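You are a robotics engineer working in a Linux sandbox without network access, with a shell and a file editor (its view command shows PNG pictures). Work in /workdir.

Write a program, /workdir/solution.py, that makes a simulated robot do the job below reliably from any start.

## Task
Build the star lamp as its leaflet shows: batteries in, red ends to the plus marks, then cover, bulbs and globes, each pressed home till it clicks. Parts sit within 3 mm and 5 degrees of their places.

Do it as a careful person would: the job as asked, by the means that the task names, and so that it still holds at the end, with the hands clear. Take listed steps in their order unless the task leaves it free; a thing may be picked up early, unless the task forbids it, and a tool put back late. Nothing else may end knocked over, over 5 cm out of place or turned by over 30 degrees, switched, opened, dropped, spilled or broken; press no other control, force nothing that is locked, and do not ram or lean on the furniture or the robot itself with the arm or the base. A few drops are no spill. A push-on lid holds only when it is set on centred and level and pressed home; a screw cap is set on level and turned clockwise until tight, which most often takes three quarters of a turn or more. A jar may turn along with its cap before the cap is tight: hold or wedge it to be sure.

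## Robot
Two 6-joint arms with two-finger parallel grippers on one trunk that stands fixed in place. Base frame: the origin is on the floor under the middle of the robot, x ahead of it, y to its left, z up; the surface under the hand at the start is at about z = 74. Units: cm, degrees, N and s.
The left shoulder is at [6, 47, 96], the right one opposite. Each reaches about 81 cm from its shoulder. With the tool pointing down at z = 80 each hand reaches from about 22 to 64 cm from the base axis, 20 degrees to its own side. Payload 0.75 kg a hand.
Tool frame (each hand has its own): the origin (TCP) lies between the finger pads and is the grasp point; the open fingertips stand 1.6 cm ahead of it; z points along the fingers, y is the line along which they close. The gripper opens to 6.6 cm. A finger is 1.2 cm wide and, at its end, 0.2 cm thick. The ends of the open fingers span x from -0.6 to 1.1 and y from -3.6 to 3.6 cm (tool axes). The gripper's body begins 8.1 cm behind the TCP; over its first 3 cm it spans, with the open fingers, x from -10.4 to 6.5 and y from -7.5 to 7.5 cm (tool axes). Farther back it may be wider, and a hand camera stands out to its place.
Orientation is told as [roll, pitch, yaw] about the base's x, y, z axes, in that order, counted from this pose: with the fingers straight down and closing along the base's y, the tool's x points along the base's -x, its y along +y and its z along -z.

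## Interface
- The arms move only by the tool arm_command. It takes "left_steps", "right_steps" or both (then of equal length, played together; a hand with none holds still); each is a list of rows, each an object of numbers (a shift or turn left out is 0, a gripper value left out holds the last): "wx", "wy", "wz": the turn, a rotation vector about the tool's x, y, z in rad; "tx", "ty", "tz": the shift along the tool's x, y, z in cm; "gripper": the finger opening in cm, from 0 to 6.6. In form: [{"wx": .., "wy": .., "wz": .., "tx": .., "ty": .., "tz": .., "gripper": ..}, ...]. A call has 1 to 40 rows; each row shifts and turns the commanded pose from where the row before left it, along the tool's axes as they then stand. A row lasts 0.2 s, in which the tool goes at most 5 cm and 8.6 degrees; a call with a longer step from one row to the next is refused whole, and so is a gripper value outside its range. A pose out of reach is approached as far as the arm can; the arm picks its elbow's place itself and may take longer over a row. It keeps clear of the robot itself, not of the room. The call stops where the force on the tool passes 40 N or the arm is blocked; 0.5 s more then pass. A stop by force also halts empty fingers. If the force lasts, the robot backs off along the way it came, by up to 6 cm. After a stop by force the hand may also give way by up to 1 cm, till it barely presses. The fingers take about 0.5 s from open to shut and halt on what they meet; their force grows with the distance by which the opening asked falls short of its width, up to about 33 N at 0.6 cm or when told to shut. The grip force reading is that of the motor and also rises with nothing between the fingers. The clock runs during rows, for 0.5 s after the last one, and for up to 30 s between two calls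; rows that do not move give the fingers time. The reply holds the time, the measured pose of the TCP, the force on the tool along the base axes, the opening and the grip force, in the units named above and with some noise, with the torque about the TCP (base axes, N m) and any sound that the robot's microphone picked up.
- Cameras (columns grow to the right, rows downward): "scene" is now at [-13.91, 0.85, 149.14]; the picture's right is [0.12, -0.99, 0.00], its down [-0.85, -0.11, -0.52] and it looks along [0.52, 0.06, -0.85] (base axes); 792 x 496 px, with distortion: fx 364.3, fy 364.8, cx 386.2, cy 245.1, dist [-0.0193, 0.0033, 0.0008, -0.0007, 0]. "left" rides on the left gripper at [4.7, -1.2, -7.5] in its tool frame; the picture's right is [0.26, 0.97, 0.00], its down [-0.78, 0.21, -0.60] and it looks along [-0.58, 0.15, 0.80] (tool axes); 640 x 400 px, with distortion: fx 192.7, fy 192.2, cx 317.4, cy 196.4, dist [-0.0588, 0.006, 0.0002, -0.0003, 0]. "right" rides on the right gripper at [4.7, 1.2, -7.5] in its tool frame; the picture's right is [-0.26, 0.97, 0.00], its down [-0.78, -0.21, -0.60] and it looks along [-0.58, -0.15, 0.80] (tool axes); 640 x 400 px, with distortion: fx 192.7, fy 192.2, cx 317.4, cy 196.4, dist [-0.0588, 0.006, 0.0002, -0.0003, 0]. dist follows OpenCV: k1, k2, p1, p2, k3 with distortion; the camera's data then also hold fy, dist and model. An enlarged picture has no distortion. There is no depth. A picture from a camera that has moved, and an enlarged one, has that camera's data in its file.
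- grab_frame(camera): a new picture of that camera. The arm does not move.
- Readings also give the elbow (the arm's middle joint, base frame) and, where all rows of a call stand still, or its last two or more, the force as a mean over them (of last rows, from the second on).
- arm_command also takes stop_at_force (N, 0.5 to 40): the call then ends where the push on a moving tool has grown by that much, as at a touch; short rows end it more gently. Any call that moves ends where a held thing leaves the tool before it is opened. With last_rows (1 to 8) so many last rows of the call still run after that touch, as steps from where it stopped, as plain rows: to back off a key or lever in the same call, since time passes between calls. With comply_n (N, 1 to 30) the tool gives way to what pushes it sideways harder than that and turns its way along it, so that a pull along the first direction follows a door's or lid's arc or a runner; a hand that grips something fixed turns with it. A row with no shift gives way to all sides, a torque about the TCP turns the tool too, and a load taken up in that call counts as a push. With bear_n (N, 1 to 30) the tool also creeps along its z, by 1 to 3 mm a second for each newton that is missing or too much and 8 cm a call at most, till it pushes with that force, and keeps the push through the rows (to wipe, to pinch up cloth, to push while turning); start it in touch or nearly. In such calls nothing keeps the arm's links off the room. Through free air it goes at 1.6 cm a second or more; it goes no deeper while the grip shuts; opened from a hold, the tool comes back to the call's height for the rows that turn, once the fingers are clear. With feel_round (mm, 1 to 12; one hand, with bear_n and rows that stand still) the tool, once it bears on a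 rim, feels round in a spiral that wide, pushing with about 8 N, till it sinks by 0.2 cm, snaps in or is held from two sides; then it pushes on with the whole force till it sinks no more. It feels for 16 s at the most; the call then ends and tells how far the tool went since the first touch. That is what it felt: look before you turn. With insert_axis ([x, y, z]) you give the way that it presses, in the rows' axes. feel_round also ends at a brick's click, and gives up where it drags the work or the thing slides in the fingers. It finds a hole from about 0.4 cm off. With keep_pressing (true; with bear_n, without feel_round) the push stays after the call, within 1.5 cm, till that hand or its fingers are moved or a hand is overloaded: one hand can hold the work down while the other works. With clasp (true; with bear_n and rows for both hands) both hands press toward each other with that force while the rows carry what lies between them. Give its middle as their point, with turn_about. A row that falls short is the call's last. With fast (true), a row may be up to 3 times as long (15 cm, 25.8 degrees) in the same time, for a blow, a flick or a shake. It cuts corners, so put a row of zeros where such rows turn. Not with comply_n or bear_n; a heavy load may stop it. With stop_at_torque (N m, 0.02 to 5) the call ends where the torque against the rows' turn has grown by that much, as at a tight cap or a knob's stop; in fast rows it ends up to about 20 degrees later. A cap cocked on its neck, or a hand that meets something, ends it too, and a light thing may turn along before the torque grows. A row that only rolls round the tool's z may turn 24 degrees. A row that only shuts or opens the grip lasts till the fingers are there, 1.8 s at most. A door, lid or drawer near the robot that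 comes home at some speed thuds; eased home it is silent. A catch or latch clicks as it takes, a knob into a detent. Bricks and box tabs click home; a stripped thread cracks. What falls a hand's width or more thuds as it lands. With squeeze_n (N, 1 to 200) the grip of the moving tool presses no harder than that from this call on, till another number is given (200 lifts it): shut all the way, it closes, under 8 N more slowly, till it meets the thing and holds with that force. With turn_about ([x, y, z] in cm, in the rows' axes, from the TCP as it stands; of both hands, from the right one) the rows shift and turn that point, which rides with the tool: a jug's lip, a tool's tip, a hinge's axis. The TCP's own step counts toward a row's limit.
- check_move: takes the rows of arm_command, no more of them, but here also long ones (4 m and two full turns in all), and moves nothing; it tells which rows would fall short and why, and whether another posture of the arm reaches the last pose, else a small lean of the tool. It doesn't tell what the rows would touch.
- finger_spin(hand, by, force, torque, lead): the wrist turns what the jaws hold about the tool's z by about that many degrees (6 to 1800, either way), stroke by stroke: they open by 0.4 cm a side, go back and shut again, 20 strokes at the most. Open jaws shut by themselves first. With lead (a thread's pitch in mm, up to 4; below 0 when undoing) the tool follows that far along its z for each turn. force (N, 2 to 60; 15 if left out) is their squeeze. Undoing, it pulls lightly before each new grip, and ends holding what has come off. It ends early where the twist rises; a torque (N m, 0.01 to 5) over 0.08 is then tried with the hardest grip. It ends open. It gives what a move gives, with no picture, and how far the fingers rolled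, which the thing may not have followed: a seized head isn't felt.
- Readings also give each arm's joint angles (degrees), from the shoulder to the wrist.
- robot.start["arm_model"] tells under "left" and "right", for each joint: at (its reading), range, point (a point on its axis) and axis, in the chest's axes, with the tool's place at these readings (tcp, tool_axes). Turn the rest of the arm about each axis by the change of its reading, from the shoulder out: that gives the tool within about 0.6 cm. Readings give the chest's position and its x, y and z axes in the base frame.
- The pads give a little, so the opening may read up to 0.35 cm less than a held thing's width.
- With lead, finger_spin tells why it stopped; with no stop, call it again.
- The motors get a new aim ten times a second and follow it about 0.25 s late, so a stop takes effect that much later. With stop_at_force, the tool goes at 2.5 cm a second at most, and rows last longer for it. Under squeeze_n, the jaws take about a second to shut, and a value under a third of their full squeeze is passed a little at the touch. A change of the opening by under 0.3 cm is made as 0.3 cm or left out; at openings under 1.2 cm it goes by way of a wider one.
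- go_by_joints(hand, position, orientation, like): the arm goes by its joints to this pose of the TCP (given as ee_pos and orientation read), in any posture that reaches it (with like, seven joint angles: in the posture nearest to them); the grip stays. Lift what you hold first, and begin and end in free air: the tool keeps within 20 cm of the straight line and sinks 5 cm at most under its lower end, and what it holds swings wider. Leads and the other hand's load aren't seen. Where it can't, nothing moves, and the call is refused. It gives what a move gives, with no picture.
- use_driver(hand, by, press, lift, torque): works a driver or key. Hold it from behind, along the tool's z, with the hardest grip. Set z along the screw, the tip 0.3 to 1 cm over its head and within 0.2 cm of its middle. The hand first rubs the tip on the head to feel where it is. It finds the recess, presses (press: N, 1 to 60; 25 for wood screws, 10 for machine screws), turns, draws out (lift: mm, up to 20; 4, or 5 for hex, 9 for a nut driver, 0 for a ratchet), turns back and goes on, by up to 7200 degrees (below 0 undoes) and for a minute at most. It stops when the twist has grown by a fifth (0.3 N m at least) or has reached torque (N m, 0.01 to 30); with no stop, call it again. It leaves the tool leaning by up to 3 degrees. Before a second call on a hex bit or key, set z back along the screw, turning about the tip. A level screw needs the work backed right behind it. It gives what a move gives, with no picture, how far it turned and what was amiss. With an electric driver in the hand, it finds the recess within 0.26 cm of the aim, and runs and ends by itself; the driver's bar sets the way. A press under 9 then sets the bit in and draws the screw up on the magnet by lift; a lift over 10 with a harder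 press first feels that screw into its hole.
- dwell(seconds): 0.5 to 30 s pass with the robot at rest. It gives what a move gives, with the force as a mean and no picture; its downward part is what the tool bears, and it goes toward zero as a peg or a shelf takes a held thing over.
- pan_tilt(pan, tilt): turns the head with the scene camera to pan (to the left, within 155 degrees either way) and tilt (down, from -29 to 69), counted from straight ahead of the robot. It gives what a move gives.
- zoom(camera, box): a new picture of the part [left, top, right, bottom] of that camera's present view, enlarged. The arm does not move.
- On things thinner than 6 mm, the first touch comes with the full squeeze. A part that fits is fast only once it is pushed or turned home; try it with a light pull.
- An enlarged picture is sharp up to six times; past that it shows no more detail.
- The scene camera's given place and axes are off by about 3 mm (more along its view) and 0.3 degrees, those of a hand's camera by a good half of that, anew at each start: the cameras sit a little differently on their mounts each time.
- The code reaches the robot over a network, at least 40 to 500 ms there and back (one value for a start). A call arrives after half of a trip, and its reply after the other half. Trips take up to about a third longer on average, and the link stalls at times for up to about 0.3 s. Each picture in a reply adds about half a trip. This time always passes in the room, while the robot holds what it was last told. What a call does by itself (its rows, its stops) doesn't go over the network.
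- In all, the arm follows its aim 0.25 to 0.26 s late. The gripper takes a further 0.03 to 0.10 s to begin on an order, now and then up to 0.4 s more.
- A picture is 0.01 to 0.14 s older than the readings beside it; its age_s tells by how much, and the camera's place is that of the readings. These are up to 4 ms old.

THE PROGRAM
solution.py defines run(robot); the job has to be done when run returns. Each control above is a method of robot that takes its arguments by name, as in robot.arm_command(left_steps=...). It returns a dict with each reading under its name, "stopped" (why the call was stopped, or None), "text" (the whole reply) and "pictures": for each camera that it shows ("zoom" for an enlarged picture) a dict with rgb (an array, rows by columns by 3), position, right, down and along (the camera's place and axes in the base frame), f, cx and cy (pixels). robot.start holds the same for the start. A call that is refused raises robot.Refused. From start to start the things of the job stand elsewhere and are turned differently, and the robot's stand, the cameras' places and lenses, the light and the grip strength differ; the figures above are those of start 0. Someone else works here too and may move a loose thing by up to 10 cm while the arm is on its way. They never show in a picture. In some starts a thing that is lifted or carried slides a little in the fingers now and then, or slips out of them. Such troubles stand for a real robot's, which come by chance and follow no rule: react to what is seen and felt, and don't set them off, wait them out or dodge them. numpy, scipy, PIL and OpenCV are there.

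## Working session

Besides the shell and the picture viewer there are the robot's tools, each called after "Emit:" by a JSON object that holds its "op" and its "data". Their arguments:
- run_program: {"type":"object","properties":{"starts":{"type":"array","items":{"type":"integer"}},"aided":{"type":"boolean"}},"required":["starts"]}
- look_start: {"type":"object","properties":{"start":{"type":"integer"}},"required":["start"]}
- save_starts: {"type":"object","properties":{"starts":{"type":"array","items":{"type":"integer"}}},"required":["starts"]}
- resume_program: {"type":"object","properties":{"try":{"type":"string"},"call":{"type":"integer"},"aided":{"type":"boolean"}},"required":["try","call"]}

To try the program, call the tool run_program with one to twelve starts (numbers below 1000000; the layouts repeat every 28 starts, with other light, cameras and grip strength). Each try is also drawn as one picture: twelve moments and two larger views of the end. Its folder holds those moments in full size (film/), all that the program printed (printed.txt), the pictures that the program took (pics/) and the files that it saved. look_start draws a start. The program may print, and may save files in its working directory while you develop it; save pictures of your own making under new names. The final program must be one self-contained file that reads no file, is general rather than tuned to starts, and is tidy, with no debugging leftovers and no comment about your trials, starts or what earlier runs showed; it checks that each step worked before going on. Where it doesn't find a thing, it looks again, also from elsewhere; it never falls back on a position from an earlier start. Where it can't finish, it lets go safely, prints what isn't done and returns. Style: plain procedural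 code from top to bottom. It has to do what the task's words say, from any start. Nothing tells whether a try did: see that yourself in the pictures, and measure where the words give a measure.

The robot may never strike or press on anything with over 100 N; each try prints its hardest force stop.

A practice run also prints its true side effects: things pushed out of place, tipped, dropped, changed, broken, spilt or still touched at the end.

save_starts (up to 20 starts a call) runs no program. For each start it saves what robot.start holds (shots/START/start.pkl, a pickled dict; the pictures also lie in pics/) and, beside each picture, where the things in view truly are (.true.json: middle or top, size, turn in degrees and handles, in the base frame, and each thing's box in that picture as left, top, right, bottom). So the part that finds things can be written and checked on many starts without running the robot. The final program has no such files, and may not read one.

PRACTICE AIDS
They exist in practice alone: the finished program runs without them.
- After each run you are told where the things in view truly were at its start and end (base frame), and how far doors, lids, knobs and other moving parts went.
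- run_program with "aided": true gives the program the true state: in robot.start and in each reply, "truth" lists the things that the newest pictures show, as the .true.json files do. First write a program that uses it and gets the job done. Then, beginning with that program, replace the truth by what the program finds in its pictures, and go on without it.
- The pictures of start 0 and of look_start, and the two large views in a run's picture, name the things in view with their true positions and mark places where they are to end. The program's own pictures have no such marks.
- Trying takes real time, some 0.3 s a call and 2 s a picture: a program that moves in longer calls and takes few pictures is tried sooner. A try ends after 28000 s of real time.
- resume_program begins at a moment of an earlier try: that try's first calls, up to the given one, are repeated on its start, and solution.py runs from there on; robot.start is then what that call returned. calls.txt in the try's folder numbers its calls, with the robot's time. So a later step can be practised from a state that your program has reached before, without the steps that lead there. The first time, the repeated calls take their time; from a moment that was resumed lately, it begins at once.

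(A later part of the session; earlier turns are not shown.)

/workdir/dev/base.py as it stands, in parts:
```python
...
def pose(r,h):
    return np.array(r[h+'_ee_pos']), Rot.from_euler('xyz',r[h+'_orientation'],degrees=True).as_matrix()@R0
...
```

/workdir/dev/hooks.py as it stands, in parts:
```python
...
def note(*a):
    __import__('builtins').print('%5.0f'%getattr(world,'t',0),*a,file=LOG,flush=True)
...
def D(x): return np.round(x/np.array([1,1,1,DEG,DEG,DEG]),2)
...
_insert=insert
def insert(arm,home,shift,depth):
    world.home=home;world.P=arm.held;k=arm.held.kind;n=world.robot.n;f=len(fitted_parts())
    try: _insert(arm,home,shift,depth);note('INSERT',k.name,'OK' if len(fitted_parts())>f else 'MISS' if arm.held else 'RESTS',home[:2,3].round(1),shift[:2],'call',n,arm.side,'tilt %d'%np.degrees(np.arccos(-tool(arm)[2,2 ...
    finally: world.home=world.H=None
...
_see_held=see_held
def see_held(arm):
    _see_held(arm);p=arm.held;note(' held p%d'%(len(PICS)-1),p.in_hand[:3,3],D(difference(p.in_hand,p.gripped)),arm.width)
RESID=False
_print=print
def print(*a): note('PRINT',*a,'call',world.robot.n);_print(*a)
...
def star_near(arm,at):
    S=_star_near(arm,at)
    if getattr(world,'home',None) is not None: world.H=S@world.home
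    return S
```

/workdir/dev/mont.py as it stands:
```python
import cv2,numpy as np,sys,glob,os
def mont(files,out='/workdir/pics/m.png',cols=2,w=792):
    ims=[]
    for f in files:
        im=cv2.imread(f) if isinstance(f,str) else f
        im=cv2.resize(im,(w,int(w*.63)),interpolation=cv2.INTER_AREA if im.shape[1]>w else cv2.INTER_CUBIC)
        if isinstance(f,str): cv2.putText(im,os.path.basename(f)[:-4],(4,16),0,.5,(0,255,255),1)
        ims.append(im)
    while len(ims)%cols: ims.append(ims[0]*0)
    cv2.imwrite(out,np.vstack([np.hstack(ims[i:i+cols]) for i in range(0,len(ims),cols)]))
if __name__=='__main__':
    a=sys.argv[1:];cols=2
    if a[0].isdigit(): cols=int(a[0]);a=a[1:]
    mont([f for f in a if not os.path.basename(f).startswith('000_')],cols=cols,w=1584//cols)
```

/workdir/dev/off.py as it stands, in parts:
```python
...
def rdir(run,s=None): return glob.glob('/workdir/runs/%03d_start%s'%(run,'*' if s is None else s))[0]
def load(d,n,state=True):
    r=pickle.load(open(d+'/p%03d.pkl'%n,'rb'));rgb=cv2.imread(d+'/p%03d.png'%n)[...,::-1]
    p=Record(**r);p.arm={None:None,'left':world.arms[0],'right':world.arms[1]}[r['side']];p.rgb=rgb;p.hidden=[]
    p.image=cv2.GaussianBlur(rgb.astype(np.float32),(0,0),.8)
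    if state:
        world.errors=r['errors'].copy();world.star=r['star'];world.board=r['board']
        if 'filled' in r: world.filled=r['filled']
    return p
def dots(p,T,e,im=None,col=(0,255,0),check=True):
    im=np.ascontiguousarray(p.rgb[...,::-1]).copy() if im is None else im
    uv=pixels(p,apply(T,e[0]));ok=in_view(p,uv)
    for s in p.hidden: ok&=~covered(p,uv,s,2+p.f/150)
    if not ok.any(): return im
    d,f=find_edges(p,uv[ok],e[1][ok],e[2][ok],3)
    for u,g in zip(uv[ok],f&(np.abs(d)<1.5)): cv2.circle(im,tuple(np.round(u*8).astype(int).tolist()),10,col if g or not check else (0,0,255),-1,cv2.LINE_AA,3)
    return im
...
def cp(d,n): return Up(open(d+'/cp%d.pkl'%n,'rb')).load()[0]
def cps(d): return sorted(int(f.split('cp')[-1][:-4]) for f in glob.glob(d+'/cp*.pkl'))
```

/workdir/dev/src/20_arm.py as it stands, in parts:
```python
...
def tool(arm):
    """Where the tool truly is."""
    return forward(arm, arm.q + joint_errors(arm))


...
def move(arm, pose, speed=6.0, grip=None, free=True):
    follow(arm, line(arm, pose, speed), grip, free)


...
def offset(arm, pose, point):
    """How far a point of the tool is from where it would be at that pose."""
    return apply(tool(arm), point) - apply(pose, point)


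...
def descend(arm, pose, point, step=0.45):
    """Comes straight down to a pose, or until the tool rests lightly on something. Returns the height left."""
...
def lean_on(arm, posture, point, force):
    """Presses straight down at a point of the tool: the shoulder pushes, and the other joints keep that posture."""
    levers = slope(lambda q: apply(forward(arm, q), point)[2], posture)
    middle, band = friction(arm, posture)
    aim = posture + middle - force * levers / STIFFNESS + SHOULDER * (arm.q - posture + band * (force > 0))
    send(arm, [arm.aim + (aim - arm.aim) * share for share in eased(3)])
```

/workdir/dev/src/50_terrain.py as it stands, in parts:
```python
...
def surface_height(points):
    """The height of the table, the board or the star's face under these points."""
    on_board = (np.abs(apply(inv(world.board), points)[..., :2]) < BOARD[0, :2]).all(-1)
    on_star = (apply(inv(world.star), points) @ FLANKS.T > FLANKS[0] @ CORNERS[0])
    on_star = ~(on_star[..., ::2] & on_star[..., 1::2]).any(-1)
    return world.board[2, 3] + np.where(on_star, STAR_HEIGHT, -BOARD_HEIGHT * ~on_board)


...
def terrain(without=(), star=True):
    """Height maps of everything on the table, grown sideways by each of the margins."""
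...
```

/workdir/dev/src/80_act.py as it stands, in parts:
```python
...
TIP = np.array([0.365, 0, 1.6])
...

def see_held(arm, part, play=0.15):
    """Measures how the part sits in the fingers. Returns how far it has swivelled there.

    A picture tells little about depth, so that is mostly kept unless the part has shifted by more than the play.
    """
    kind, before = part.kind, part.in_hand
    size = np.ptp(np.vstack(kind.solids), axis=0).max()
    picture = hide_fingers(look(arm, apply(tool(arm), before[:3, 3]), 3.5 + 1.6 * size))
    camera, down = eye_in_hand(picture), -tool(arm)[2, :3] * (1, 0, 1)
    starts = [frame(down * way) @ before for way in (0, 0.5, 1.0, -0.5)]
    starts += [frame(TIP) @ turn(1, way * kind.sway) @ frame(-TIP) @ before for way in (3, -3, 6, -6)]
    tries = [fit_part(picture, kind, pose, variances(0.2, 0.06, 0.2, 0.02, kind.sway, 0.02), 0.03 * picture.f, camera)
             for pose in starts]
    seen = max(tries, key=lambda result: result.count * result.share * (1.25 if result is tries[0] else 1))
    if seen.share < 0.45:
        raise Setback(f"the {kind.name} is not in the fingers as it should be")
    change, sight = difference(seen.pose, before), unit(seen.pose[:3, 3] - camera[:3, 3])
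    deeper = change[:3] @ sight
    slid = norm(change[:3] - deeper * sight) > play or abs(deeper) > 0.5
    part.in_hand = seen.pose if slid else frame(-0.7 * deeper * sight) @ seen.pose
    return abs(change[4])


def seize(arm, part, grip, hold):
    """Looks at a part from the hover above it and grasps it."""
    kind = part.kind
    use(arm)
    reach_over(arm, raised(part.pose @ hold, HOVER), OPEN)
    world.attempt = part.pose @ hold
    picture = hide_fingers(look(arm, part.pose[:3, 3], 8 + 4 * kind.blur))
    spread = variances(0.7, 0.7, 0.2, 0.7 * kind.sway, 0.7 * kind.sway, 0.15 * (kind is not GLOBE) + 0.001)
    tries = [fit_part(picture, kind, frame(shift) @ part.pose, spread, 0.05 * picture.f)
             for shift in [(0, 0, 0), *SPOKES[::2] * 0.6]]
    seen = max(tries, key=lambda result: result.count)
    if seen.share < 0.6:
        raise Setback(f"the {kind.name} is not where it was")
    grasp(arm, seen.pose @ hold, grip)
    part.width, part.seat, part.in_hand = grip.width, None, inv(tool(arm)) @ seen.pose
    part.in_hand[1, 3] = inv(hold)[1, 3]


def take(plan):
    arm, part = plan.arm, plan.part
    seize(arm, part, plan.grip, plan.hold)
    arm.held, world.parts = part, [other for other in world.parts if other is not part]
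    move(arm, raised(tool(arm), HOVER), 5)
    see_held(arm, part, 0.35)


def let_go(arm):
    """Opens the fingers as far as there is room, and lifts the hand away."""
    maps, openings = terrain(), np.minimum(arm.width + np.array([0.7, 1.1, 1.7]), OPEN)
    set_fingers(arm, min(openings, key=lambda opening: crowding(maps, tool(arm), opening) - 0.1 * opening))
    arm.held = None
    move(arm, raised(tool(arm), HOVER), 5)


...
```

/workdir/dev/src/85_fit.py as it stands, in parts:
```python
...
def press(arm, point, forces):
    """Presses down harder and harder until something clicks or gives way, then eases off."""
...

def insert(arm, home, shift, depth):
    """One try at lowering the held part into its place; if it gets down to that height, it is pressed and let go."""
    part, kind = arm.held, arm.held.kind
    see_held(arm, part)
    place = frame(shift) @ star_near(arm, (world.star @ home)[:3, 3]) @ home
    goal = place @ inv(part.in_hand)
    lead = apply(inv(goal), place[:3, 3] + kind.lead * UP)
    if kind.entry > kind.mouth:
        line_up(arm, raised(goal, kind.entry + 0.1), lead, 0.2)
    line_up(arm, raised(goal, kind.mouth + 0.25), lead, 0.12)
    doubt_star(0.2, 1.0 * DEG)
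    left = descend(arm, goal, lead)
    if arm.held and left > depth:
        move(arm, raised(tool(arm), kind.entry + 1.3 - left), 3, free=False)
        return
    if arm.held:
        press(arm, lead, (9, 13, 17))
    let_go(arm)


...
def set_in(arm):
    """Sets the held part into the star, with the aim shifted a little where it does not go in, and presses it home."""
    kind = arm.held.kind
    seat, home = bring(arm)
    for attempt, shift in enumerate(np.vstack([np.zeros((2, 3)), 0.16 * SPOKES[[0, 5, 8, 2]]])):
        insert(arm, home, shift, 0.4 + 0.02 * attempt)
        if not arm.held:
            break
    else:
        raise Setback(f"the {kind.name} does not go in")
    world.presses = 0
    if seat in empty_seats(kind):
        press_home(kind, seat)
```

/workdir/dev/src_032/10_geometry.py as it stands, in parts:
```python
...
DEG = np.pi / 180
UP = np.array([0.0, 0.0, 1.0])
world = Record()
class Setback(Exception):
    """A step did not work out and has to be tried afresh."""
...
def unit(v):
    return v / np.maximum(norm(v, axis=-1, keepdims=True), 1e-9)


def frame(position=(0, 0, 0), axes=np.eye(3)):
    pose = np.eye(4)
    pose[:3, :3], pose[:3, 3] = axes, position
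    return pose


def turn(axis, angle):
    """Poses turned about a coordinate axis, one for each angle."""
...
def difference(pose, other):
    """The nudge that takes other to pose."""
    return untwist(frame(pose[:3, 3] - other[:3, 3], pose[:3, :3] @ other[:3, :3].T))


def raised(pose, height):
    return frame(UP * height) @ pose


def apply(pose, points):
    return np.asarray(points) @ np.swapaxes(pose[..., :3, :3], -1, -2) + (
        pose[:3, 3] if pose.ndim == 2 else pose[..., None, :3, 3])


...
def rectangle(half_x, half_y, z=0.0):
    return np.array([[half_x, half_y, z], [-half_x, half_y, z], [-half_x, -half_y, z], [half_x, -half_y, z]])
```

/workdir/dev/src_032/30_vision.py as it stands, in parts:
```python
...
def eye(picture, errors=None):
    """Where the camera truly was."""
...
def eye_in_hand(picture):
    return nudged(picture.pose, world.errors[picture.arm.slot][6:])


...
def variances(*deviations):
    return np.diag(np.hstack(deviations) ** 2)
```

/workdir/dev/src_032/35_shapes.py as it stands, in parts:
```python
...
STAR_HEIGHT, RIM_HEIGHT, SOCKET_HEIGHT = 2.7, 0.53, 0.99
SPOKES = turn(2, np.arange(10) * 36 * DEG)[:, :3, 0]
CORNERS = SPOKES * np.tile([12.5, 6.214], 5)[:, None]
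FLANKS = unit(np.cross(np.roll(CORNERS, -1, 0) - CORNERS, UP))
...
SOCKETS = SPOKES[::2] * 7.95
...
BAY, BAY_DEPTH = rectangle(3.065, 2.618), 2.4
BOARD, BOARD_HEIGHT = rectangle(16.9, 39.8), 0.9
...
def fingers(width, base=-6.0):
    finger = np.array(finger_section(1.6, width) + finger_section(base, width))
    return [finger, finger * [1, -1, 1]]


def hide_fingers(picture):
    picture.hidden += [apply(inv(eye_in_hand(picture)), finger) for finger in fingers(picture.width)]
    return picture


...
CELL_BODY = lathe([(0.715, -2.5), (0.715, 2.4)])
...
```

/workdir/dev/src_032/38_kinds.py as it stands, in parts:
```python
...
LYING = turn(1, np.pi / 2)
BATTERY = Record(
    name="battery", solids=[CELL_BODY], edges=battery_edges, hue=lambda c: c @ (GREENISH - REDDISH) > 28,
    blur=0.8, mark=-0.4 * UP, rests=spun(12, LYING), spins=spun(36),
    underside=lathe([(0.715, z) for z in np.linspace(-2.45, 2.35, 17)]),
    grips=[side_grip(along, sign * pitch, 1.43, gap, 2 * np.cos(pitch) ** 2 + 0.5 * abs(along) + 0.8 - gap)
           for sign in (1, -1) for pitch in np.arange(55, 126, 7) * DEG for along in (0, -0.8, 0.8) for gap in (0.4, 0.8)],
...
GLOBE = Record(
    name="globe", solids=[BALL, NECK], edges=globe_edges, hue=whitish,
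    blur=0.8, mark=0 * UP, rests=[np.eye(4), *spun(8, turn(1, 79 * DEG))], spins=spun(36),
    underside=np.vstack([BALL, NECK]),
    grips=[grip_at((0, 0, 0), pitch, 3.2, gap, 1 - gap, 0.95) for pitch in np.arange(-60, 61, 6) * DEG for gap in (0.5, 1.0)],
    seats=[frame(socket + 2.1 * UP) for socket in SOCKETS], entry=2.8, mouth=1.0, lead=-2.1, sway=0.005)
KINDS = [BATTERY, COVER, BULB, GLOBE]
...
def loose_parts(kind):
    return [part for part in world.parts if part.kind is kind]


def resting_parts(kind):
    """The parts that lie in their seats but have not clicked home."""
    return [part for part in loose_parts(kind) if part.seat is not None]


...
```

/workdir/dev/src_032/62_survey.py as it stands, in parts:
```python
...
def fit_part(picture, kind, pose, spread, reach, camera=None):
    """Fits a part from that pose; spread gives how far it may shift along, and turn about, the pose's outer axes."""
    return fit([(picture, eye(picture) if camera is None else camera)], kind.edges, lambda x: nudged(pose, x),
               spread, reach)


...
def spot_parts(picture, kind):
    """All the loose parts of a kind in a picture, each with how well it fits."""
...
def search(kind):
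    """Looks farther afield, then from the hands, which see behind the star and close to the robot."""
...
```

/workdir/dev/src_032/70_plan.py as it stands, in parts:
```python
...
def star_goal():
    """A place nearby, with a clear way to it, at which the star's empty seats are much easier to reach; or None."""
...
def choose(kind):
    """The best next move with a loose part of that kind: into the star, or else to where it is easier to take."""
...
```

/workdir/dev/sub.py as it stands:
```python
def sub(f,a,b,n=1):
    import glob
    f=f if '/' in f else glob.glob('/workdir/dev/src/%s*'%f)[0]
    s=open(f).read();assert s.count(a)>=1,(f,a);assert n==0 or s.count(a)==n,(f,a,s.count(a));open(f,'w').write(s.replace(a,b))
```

View /workdir/pics/m.png

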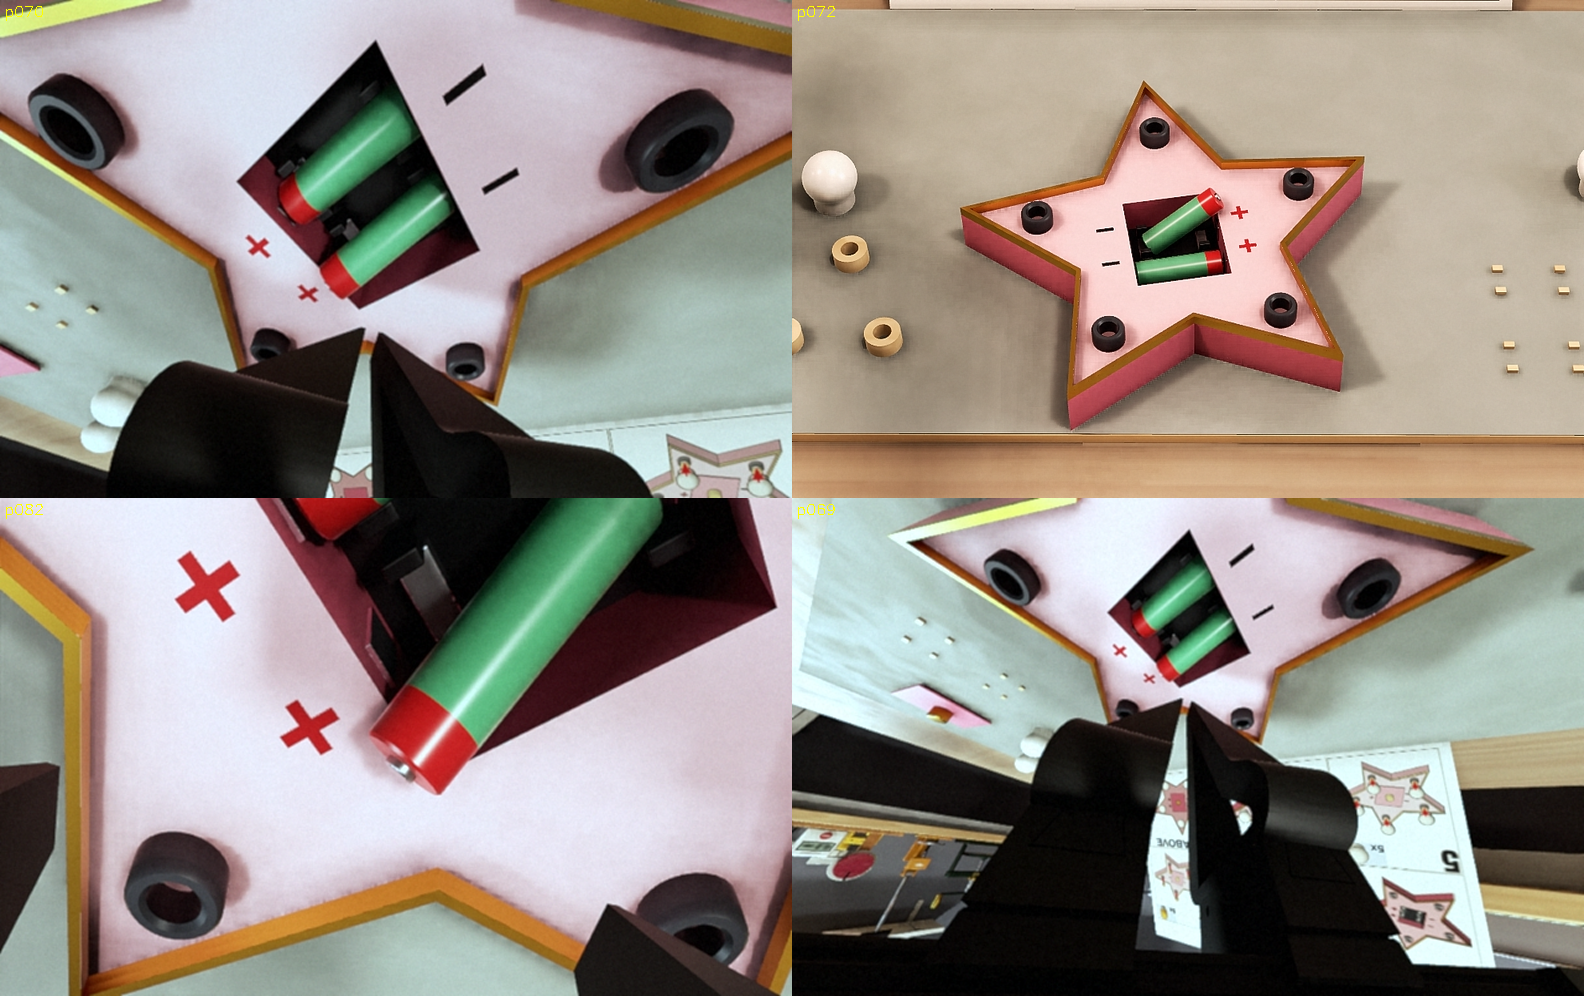

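```bash
cd /workdir; cat > /tmp/e.py <<'EOF'
import sys;sys.path.insert(0,'/workdir/dev')
from sub import sub
sub('35',"BAY, BAY_DEPTH = rectangle(3.065, 2.618), 2.4","BAY, BAY_DEPTH, CRADLE_DEPTH = rectangle(3.065, 2.618), 2.4, 1.9")
sub('50','''    """The height of the table, the board or the star's face under these points."""
    on_board = (np.abs(apply(inv(world.board), points)[..., :2]) < BOARD[0, :2]).all(-1)
    on_star = (apply(inv(world.star), points) @ FLANKS.T > FLANKS[0] @ CORNERS[0])
    on_star = ~(on_star[..., ::2] & on_star[..., 1::2]).any(-1)
    return world.board[2, 3] + np.where(on_star, STAR_HEIGHT, -BOARD_HEIGHT * ~on_board)
''','''    """The height of the table, the board, the star's face or its open bay under these points."""
    on_board = (np.abs(apply(inv(world.board), points)[..., :2]) < BOARD[0, :2]).all(-1)
    local = apply(inv(world.star), points)
    outside = local @ FLANKS.T > FLANKS[0] @ CORNERS[0]
    on_star = ~(outside[..., ::2] & outside[..., 1::2]).any(-1)
    in_bay = (np.abs(local[..., :2]) < BAY[0, :2]).all(-1) & (not world.filled["cover"])
    return world.board[2, 3] + np.where(on_star, STAR_HEIGHT - CRADLE_DEPTH * in_bay, -BOARD_HEIGHT * ~on_board)


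def on_the_star(part):
    return part.pose[2, 3] > world.board[2, 3] and surface_height(part.pose[:3, 3]) > world.board[2, 3]
''')
sub('62',"np.array([STAR_HEIGHT, 0, -BOARD_HEIGHT])","np.array([STAR_HEIGHT, STAR_HEIGHT - CRADLE_DEPTH, 0, -BOARD_HEIGHT])")
sub('38',"0.5 * abs(along) + 0.8 - gap","abs(along) + 0.8 - gap")
sub('38',"""LYING for x in (1.27, -1.27)], entry=1.9, mouth=1.9, lead=0, sway=0.06)""","""LYING for x in (1.27, -1.27)],
    entry=1.9, mouth=1.9, lead=0, catch=0.75, leeway=(0.16, 0.08, 0), sway=0.06)""")
sub('38',"""seats=[frame(0.25 * UP)], entry=0.4, mouth=0.4, lead=-0.6, sway=0.04)""","""seats=[frame(0.25 * UP)],
    entry=0.4, mouth=0.4, lead=-0.6, catch=0.5, leeway=0.16, sway=0.04)""")
sub('38',"""for socket in SOCKETS], entry=0.83, mouth=0.83, lead=-1.3, sway=0.025)""","""for socket in SOCKETS],
    entry=0.83, mouth=0.83, lead=-1.3, catch=0.4, leeway=0.16, sway=0.025)""")
sub('38',"""for socket in SOCKETS], entry=2.8, mouth=1.0, lead=-2.1, sway=0.005)""","""for socket in SOCKETS],
    entry=2.8, mouth=1.0, lead=-2.1, catch=0.5, leeway=0.16, sway=0.005)""")
sub('38',"""# opening at the height mouth.
""","""# opening at the height mouth; below the height catch it is in. leeway is how far to shift the aim after a miss,
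# and sway how far the part tends to swivel between the fingers.
""")
sub('70',"""    star, maps = world.star, terrain(star=False)
""","""    if world.slides > 1 or any(on_the_star(part) for part in world.parts):
        return None
    star, maps = world.star, terrain(star=False)
""")
sub('80',"""    descend(arm, pose, TIP, 0.7)
""","""    descend(arm, pose, TIP, 0.7)
    if arm.push > 8:
        lean_on(arm, arm.q, TIP, 0)
""")
sub('85',"""    if descend(arm, raised(goal, -0.5), TIP) > 0.1 and seat""","""    if 0.1 < descend(arm, raised(goal, -0.5), TIP) < 0.5 + kind.catch and seat""")
EOF
python /tmp/e.py
cat > dev/t_bay.py <<'EOF'
exec(open('/workdir/dev/off.py').read())
d=rdir(32,32)
for n in range(71,84):
    p=load(d,n)
    if p.arm: continue
    world.parts=[]
    for q in spot_parts(p,BATTERY):
        L=inv(world.star)@q.pose;print(n,L[:3,3],L[:3,2],q.score)
EOF
python dev/t_bay.py; grep -n "held p\|INSERT batt" runs/032_start32/log.txt | head -30
```

```text
71 [ 1.51 -0.44 -0.2 ] [ 0.24 -0.89  0.39] 1.0
72 [ 1.42 -0.46 -0.21] [ 0.27 -0.88  0.4 ] 0.8545454545454545
73 [ 1.33 -0.53 -0.21] [ 0.25 -0.88  0.4 ] 0.925
74 [ 1.33 -0.54 -0.21] [ 0.25 -0.88  0.41] 0.9148936170212766
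75 [ 1.33 -0.51 -0.21] [ 0.26 -0.88  0.4 ] 0.925
76 [ 1.34 -0.54 -0.21] [ 0.26 -0.88  0.41] 0.851063829787234
77 [ 1.31 -0.54 -0.21] [ 0.28 -0.88  0.39] 0.8360655737704918
80 [-0.16 -2.22  0.45] [ 0.05 -0.88  0.48] 0.9310344827586207
81 [-0.3  -2.24  0.46] [ 0.06 -0.87  0.48] 0.6727272727272727
83 [ 1.56 -0.53 -0.21] [ 0.26 -0.88  0.39] 0.9310344827586207
22:  165  held p28 [1.32 0.03 1.5 ] [ 0.06  0.03 -0.08 -0.12 -0.29  0.37] 1.31
25:  171  held p29 [ 1.07 -0.03  1.88] [-0.18 -0.03  0.29 -0.13 -1.15  0.28] 1.31
34:  199 INSERT battery RESTS [-1.3  0. ] [0. 0.] call 70 right tilt 23
47:  264  held p35 [ 0.53 -0.    1.21] [ 0.06 -0.   -0.1  -0.07 -0.76  0.24] 1.3
69:  388  held p53 [1.33 0.01 1.24] [ 0.14  0.01 -0.21 -0.06 -0.61  0.51] 1.3
72:  400  held p54 [ 1.35 -0.01  1.18] [ 0.17 -0.01 -0.28 -0.14  1.35  0.66] 1.3
77:  417 INSERT battery MISS [1.3 0. ] [0. 0.] call 185 left tilt 16
79:  417  held p57 [1.25 0.05 1.3 ] [ 0.06  0.05 -0.16 -0.1  -0.1   0.52] 1.31
84:  441 INSERT battery MISS [1.3 0. ] [0. 0.] call 197 left tilt 17
87:  441  held p60 [ 1.29 -0.01  1.16] [ 0.11 -0.01 -0.3  -0.17  2.76  0.81] 1.3
92:  465 INSERT battery MISS [1.3 0. ] [0.16 0.  ] call 213 left tilt 15
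95:  465  held p63 [1.27 0.01 1.11] [ 0.09  0.01 -0.35 -0.07  5.04  0.31] 1.3
100:  485 INSERT battery MISS [1.3 0. ] [-0.16  0.  ] call 229 left tilt 13
102:  485  held p66 [1.1  0.04 1.34] [-0.09  0.04 -0.12 -0.21  1.65  0.9 ] 1.3
111:  522 INSERT battery RESTS [1.3 0. ] [ 0.05 -0.15] call 243 left tilt 15
```

```bash
cd /workdir; cat > dev/t_bay.py <<'EOF'
exec(open('/workdir/dev/off.py').read())
d=rdir(32,32)
p=load(d,83);world.parts=[];q=spot_parts(p,BATTERY)[0];L=inv(world.star)@q.pose
world.parts=[q];world.filled={'battery':[1],'cover':[],'bulb':[],'globe':[]};print(world.filled,on_the_star(q),star_goal())
m=choose(BATTERY);print(m.cost,m.arm.side,m.stopover,m.grip.opening,(inv(world.star)@q.pose@m.hold))
ims=[]
for n in range(80,130):
    if not os.path.exists(d+'/p%03d.pkl'%n): break
    p=load(d,n)
    if not p.arm: continue
    hide_fingers(p);kind=BATTERY
    spread = variances(0.7, 0.7, 0.2, 0.7 * kind.sway, 0.7 * kind.sway, 0.15 * (kind is not GLOBE) + 0.001)
    tries = [fit_part(p, kind, frame(shift) @ world.star@L, spread, 0.05 * p.f) for shift in [(0, 0, 0), *SPOKES[::2] * 0.6]]
    s=max(tries,key=lambda r:r.count);print(n,p.f,s.count,s.share,s.x)
    T=inv(eye(p))@s.pose
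    if p.f>300: ims.append(dots(p,T,kind.edges(p,T)))
mont(ims[:6],cols=3,w=528)
EOF
python dev/t_bay.py
```

```text
{'battery': [1], 'cover': [], 'bulb': [], 'globe': []} True None
inf left None 2.23 [[ 0.19  0.96 -0.18  1.77]
 [-0.49  0.26  0.83 -1.58]
 [ 0.85 -0.07  0.53 -1.15]
 [ 0.    0.    0.    1.  ]]
82 706.0 47 0.6438356164383562 [-0.06 -0.09 -0.12 -0.01 -0.   -0.  ]
90 163.1 43 0.8431372549019608 [-0.05 -0.03 -0.01 -0.   -0.    0.02]
91 277.0 54 0.6835443037974683 [ 0.01  0.01 -0.06 -0.   -0.    0.03]
94 670.6 75 0.8620689655172413 [-0.47 -0.31 -0.27 -0.01  0.   -0.04]
102 163.1 44 0.8461538461538461 [-0.6  -0.03 -0.04 -0.   -0.    0.02]
103 272.2 62 0.7654320987654321 [ 0.01 -0.01 -0.05 -0.01 -0.    0.02]
106 643.3 81 0.8901098901098901 [ 0.2  -0.41 -0.31 -0.01  0.   -0.03]
114 163.1 28 0.7777777777777778 [ 0.53  0.45  0.04 -0.   -0.    0.03]
115 262.6 36 0.6666666666666666 [ 0.01  0.08  0.03 -0.01 -0.    0.03]
118 689.9 58 0.7733333333333333 [-0.19  0.42 -0.14 -0.02 -0.01  0.02]
126 163.1 47 0.8392857142857143 [-0.6  -0.05 -0.04 -0.   -0.    0.04]
127 260.3 66 0.7857142857142857 [ 0.05  0.35 -0.11 -0.01 -0.    0.04]
```

```bash
cd /workdir; cat > /tmp/e.py <<'EOF'
import sys;sys.path.insert(0,'/workdir/dev')
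from sub import sub
sub('70',"""    maps = terrain()
    seating = np.array([seating""","""    astray = [part for part in loose_parts(kind) if on_the_star(part)]
    maps = terrain(astray)
    seating = np.array([seating""")
sub('70',"moves, parts = [], resting_parts(kind) or loose_parts(kind)","moves, parts = [], astray or loose_parts(kind)")
sub('50',"return part.pose[2, 3] > world.board[2, 3] and surface_height(part.pose[:3, 3]) > world.board[2, 3]","return part.pose[2, 3] > world.board[2, 3] and surface_height(part.pose[:3, 3]) > world.board[2, 3]")
EOF
python /tmp/e.py; python dev/t_bay.py | head -6
cat > dev/t_held.py <<'EOF'
exec(open('/workdir/dev/off.py').read())
import re
def cases(run):
  out=[]
  for d in sorted(glob.glob('runs/%03d_start*'%run)):
    have=set(cps(d));held=[]
    for l in open(d+'/log.txt'):
        if ' PLAN ' in l: held=[]
        m=re.search(r'held p(\d+)',l)
        if m: held.append(int(m[1]))
        m=re.search(r'INSERT (\w+) (\w+).*call (\d+) (\w+)',l)
        if not m: continue
        n=int(m[3])+4;S=[]
        while n in have:
            w=cp(d,n);a=[x for x in w['arms'] if x.side==m[4]][0];world.errors=w['errors']
            if w.get('H') is None or a.width>w['P'].width+.2: break
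            S.append((tool(a),a.force[2],bool(a.held)));P=w['P'];H=w['H'];n+=1
        if not S: continue
        low=[s for s in S[2:] if s[1]>=5 and s[2]]
        T=(low[min(1,len(low)-1)] if low else min(S,key=lambda s:s[0][2,3]))[0]
        out.append(Record(d=d,kind=P.kind,res=m[2],side=m[4],pics=list(held),T=T,H=H,old=P.in_hand,gripped=P.gripped,snap=S[-1][0]))
  return out
def new(c):
    global look
    part=Record(kind=c.kind,in_hand=c.gripped);sw=[]
    for i,n in enumerate(c.pics):
        p=load(c.d,n);p.arm.q=p.q;look=lambda *a:p
        try: sw.append(round(np.degrees(see_held(p.arm,part,0.15 if i else 0.35))))
        except Setback: sw.append('X')
    return part.in_hand,sw
if __name__=='__main__':
  C=cases(int(sys.argv[1]))
  for k in KINDS:
    R={n:[] for n in('old','grip','new')};SW=[]
    for c in C:
        if c.kind is not k: continue
        h,sw=new(c)
        if any(s=='X' or s>3 for s in sw): SW.append((c.d[-2:],c.pics,sw))
        for n,h in zip(R,(c.old,c.gripped,h)):
            lead=(c.T@h)[:3,3]+k.lead*(c.T@h)[:3,2]-(c.H[:3,3]+k.lead*UP)
            fw=unit(np.cross(c.T[:3,1],UP)[:2]);e=[lead[:2]@fw,lead[:2]@c.T[:2,1],lead[2]]
            if c.res=='OK': R[n].append(e)
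    print(k.name,len(R['old']),SW)
    for n in R: print('  ',n,'mean',np.mean(R[n],0),'sd',np.std(R[n],0))
EOF
python dev/t_held.py 32
```

```text
{'battery': [1], 'cover': [], 'bulb': [], 'globe': []} True None
3.045596300820559 left None 2.23 [[ 0.21 -0.94  0.26  1.14]
 [-0.77 -0.32 -0.55  0.49]
 [ 0.6  -0.09 -0.79  0.47]
 [ 0.    0.    0.    1.  ]]
82 706.0 47 0.6438356164383562 [-0.06 -0.09 -0.12 -0.01 -0.   -0.  ]
battery 8 [('44', [24, 25], [0, 9]), ('45', [24, 25], [0, 9])]
   old mean [0.03 0.02 0.21] sd [0.1  0.09 0.21]
   grip mean [0.05 0.   0.19] sd [0.11 0.09 0.09]
   new mean [0.03 0.03 0.22] sd [0.09 0.09 0.09]
cover 3 []
   old mean [ 0.01  0.02 -0.02] sd [0.06 0.03 0.02]
   grip mean [ 0.   -0.01  0.04] sd [0.05 0.04 0.02]
   new mean [0.01 0.03 0.01] sd [0.06 0.03 0.02]
bulb 28 [('31', [45, 46], [0, 8]), ('45', [72, 73], [0, 5])]
   old mean [-0.06  0.01  0.03] sd [0.06 0.07 0.14]
   grip mean [-0.1   0.    0.13] sd [0.09 0.06 0.16]
   new mean [-0.06  0.02  0.09] sd [0.08 0.06 0.15]
globe 28 []
   old mean [-0.01 -0.02  0.07] sd [0.09 0.06 0.15]
   grip mean [ 0.06 -0.04  0.1 ] sd [0.12 0.07 0.18]
   new mean [-0.02 -0.02  0.08] sd [0.09 0.06 0.17]
```

```bash
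cd /workdir; cat > /tmp/t.py <<'EOF'
exec(open('/workdir/dev/t_held.py').read().split("if __name__")[0])
C=cases(32);ims=[]
_fp=fit_part
def fit_part(*a):
    r=_fp(*a);R.append(r);return r
for c in C:
    if (c.d[-2:],c.pics[-1]) in(('44',25),('45',25),('31',46),('45',73)):
        R=[];new(c);print(c.d,[(r.count,round(r.share,2),round(np.degrees(difference(r.pose,c.gripped)[4]))) for r in R])
        p=hide_fingers(load(c.d,c.pics[-1]))
        for r in (R[8],max(R[8:],key=lambda r:r.count*r.share)):
            T=inv(eye_in_hand(p))@r.pose;ims.append(dots(p,T,c.kind.edges(p,T)))
mont(ims,cols=4,w=396)
EOF
python /tmp/t.py
```

```text
runs/032_start31 [(np.int64(35), np.float64(0.92), 0), (np.int64(27), np.float64(0.73), 1), (np.int64(5), np.float64(0.08), 0), (np.int64(0), np.float64(0.0), 0), (np.int64(35), np.float64(0.95), 3), (np.int64(30), np.float64(0.75), -3), (np.int64(34), np.float64(0.89), 8), (np.int64(16), np.float64(0.42), -8), (np.int64(23), np.float64(0.62), 0), (np.int64(20), np.float64(0.53), -1), (np.int64(12), np.float64(0.32), 0), (np.int64(17), np.float64(0.47), 1), (np.int64(21), np.float64(0.57), 3), (np.int64(20), np.float64(0.49), -3), (np.int64(26), np.float64(0.72), 8), (np.int64(14), np.float64(0.37), -9)]
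runs/032_start44 [(np.int64(49), np.float64(0.89), 0), (np.int64(51), np.float64(0.93), -1), (np.int64(23), np.float64(0.39), 0), (np.int64(50), np.float64(0.93), 0), (np.int64(35), np.float64(0.65), 8), (np.int64(49), np.float64(0.91), -4), (np.int64(22), np.float64(0.41), 19), (np.int64(24), np.float64(0.46), -20), (np.int64(37), np.float64(0.67), -1), (np.int64(39), np.float64(0.7), 0), (np.int64(25), np.float64(0.45), 2), (np.int64(37), np.float64(0.69), 1), (np.int64(38), np.float64(0.7), 7), (np.int64(42), np.float64(0.79), -9), (np.int64(21), np.float64(0.39), 19), (np.int64(26), np.float64(0.5), -19)]
runs/032_start45 [(np.int64(53), np.float64(0.96), 0), (np.int64(53), np.float64(0.96), -1), (np.int64(23), np.float64(0.4), -1), (np.int64(51), np.float64(0.93), 0), (np.int64(50), np.float64(0.89), 2), (np.int64(46), np.float64(0.84), -5), (np.int64(14), np.float64(0.26), 19), (np.int64(24), np.float64(0.45), -20), (np.int64(38), np.float64(0.69), 0), (np.int64(40), np.float64(0.7), -1), (np.int64(34), np.float64(0.59), 1), (np.int64(37), np.float64(0.67), 3), (np.int64(33), np.float64(0.59), 9), (np.int64(45), np.float64(0.82), -9), (np.int64(23), np.float64(0.42), 20), (np.int64(29), np.float64(0.55), -20)]
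runs/032_start45 [(np.int64(36), np.float64(0.92), 0), (np.int64(3), np.float64(0.06), 0), (np.int64(3), np.float64(0.04), 0), (np.int64(36), np.float64(0.88), 1), (np.int64(29), np.float64(0.78), 4), (np.int64(33), np.float64(0.89), -2), (np.int64(26), np.float64(0.76), 8), (np.int64(13), np.float64(0.3), -9), (np.int64(32), np.float64(0.78), 0), (np.int64(27), np.float64(0.66), -1), (np.int64(34), np.float64(0.85), -1), (np.int64(20), np.float64(0.51), -1), (np.int64(35), np.float64(0.92), 5), (np.int64(18), np.float64(0.53), -4), (np.int64(32), np.float64(0.91), 7), (np.int64(19), np.float64(0.45), -8)]
```

View /workdir/pics/m.png

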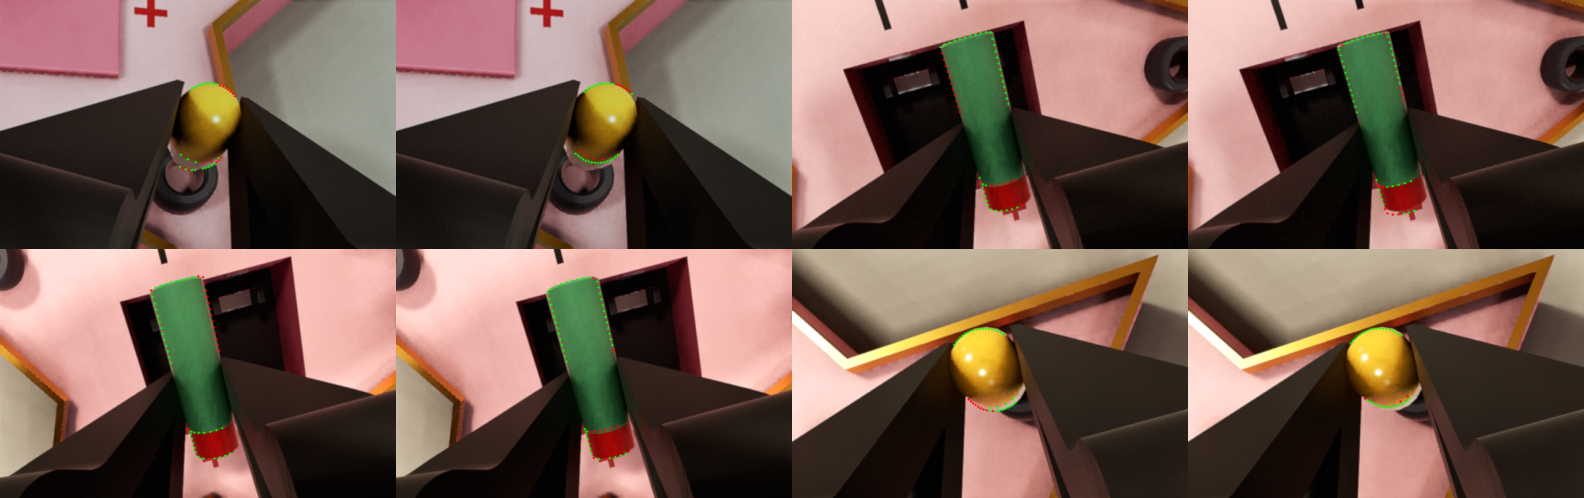

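```bash
cd /workdir; cat > /tmp/e.py <<'EOF'
import sys;sys.path.insert(0,'/workdir/dev')
from sub import sub
sub('80',"(1.25 if result is tries[0] else 1)","(1.6 if result is tries[0] else 1)")
sub('80','''Returns how far it has swivelled there.
''','''Returns how far it has swivelled there, or None if it is not seen.
''')
sub('80','''        raise Setback(f"the {kind.name} is not in the fingers as it should be")
    change''','''        return None
    change''')
sub('80','''def seize(arm''','''def check_held(arm, play):
    if see_held(arm, arm.held, play) is None:
        raise Setback(f"the {arm.held.kind.name} is not in the fingers as it should be")


def seize(arm''')
sub('80',"def see_held(arm, part, play=0.15):","def see_held(arm, part, play):")
sub('80',"    see_held(arm, part, 0.35)","    check_held(arm, 0.35)")
sub('85','''def insert(arm, home, shift, depth):
    """One try at lowering the held part into its place; if it gets down to that height, it is pressed and let go."""
    part, kind = arm.held, arm.held.kind
    see_held(arm, part)
    place = frame(shift) @ star_near(arm, (world.star @ home)[:3, 3]) @ home
''','''def insert(arm, home, shift):
    """One try at lowering the held part into its place; if it goes in straight, it is pressed and let go."""
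    part, kind = arm.held, arm.held.kind
    check_held(arm, 0.15)
    place = star_near(arm, (world.star @ home)[:3, 3]) @ frame(shift) @ home
''')
sub('85','''    left = descend(arm, goal, lead)
    if arm.held and left > depth:
        move(arm, raised(tool(arm), kind.entry + 1.3 - left), 3, free=False)
        return
    if arm.held:
        press(arm, lead, (9, 13, 17))
    let_go(arm)
''','''    inside = descend(arm, goal, lead) < kind.catch
    if arm.held and inside:
        press(arm, lead, (9, 13, 17))
    if arm.held and (not inside or (see_held(arm, part, 0.35) or 0) > 10 * DEG):
        move(arm, raised(tool(arm), kind.entry + 1.3 - offset(arm, goal, lead)[2]), 3, free=False)
    else:
        let_go(arm)
''')
sub('85','''    for attempt, shift in enumerate(np.vstack([np.zeros((2, 3)), 0.16 * SPOKES[[0, 5, 8, 2]]])):
        insert(arm, home, shift, 0.4 + 0.02 * attempt)
''','''    for shift in np.vstack([np.zeros((2, 3)), SPOKES[[0, 5, 8, 2]] * kind.leeway]):
        insert(arm, home, shift)
''')
sub('/workdir/dev/hooks.py',"def insert(arm,home,shift,depth):","def insert(arm,home,shift):")
sub('/workdir/dev/hooks.py',"_insert(arm,home,shift,depth)","_insert(arm,home,shift)")
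sub('/workdir/dev/hooks.py','''def see_held(arm):
    _see_held(arm);p=arm.held;note(' held p%d'%(len(PICS)-1),p.in_hand[:3,3],D(difference(p.in_hand,p.gripped)),arm.width)
''','''def see_held(arm,p,play):
    if p.in_hand is not getattr(p,'mine',None): p.gripped=p.in_hand
    r=_see_held(arm,p,play);p.mine=p.in_hand;note(' held p%d'%(len(PICS)-1),p.in_hand[:3,3],D(difference(p.in_hand,p.gripped)),arm.width,'NOTSEEN' if r is None else '');return r
''')
sub('/workdir/dev/t_held.py',"try: sw.append(round(np.degrees(see_held(p.arm,part,0.15 if i else 0.35))))\n        except Setback: sw.append('X')","r=see_held(p.arm,part,0.15 if i else 0.35);sw.append('X' if r is None else round(np.degrees(r)))")
EOF
python /tmp/e.py; python dev/t_held.py 32
cat > /tmp/t.py <<'EOF'
exec(open('/workdir/dev/off.py').read())
d=rdir(32,47);w=cp(d,cps(d)[-1]);arms=world.arms;vars(world).update(w);world.failures=[]
print(world.filled,[(p.kind.name,p.pose[:3,3]) for p in loose_parts(BATTERY)])
b=min(loose_parts(BATTERY),key=lambda p:p.pose[0,3]);world.parts=[p for p in world.parts if p.kind is not BATTERY]+[b];P=b.pose.copy()
for x,y in((None,None),(18.5,-11),(19,0),(20,0),(21,5),(22,0),(19,20),(20,-30)):
  print(x,y,end=': ')
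  for a in (0,30,60,90,120,150,180,270):
    b.pose=P if x is None else frame((x,y,P[2,3]))@turn(2,a*DEG)@LYING
    if apply(b.pose,CELL_BODY)[:,0].min()<16: continue
    m=choose(BATTERY);print(a,'%s%s%.1f'%(m.arm.side[0].upper(),'*' if m.stopover is not None else '',m.cost),end=', ')
    if x is None: break
  print()
EOF
python /tmp/t.py
```

```text
battery 8 []
   old mean [0.03 0.02 0.21] sd [0.1  0.09 0.21]
   grip mean [0.05 0.   0.19] sd [0.11 0.09 0.09]
   new mean [0.03 0.02 0.21] sd [0.09 0.09 0.09]
cover 3 []
   old mean [ 0.01  0.02 -0.02] sd [0.06 0.03 0.02]
   grip mean [ 0.   -0.01  0.04] sd [0.05 0.04 0.02]
   new mean [0.01 0.03 0.01] sd [0.06 0.03 0.02]
bulb 28 []
   old mean [-0.06  0.01  0.03] sd [0.06 0.07 0.14]
   grip mean [-0.1   0.    0.13] sd [0.09 0.06 0.16]
   new mean [-0.04  0.02  0.09] sd [0.07 0.06 0.14]
globe 28 []
   old mean [-0.01 -0.02  0.07] sd [0.09 0.06 0.15]
   grip mean [ 0.06 -0.04  0.1 ] sd [0.12 0.07 0.18]
   new mean [-0.02 -0.02  0.08] sd [0.09 0.06 0.17]
{'battery': [0], 'cover': [], 'bulb': [], 'globe': []} [('battery', array([ 19.23, -12.28,  74.38]))]
None None: 0 R*7.3, 
18.5 -11: 0 R*5.7, 60 Linf, 90 Linf, 120 Linf, 150 Linf, 180 R*5.8, 270 Linf, 
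19 0: 0 L*4.6, 30 L*7.2, 60 Linf, 90 Linf, 120 Linf, 150 L4.9, 180 L2.1, 270 Linf, 
20 0: 0 L*3.8, 30 L*6.4, 60 Linf, 90 Linf, 120 Linf, 150 L3.1, 180 L1.3, 270 Linf, 
21 5: 0 L*3.4, 30 L*4.8, 60 Linf, 90 Linf, 120 Linf, 150 L2.1, 180 L1.1, 270 Linf, 
22 0: 0 R*3.2, 30 R*4.2, 60 L*9.6, 90 Linf, 120 L7.6, 150 L1.9, 180 L1.1, 270 Linf, 
19 20: 0 L*4.6, 30 L*7.2, 60 Linf, 90 Linf, 120 Linf, 150 L3.3, 180 L2.1, 270 Linf, 
20 -30: 0 R*4.1, 30 R*5.6, 60 Linf, 90 Linf, 120 Linf, 150 R*5.5, 180 R*4.0, 270 Linf, 
```

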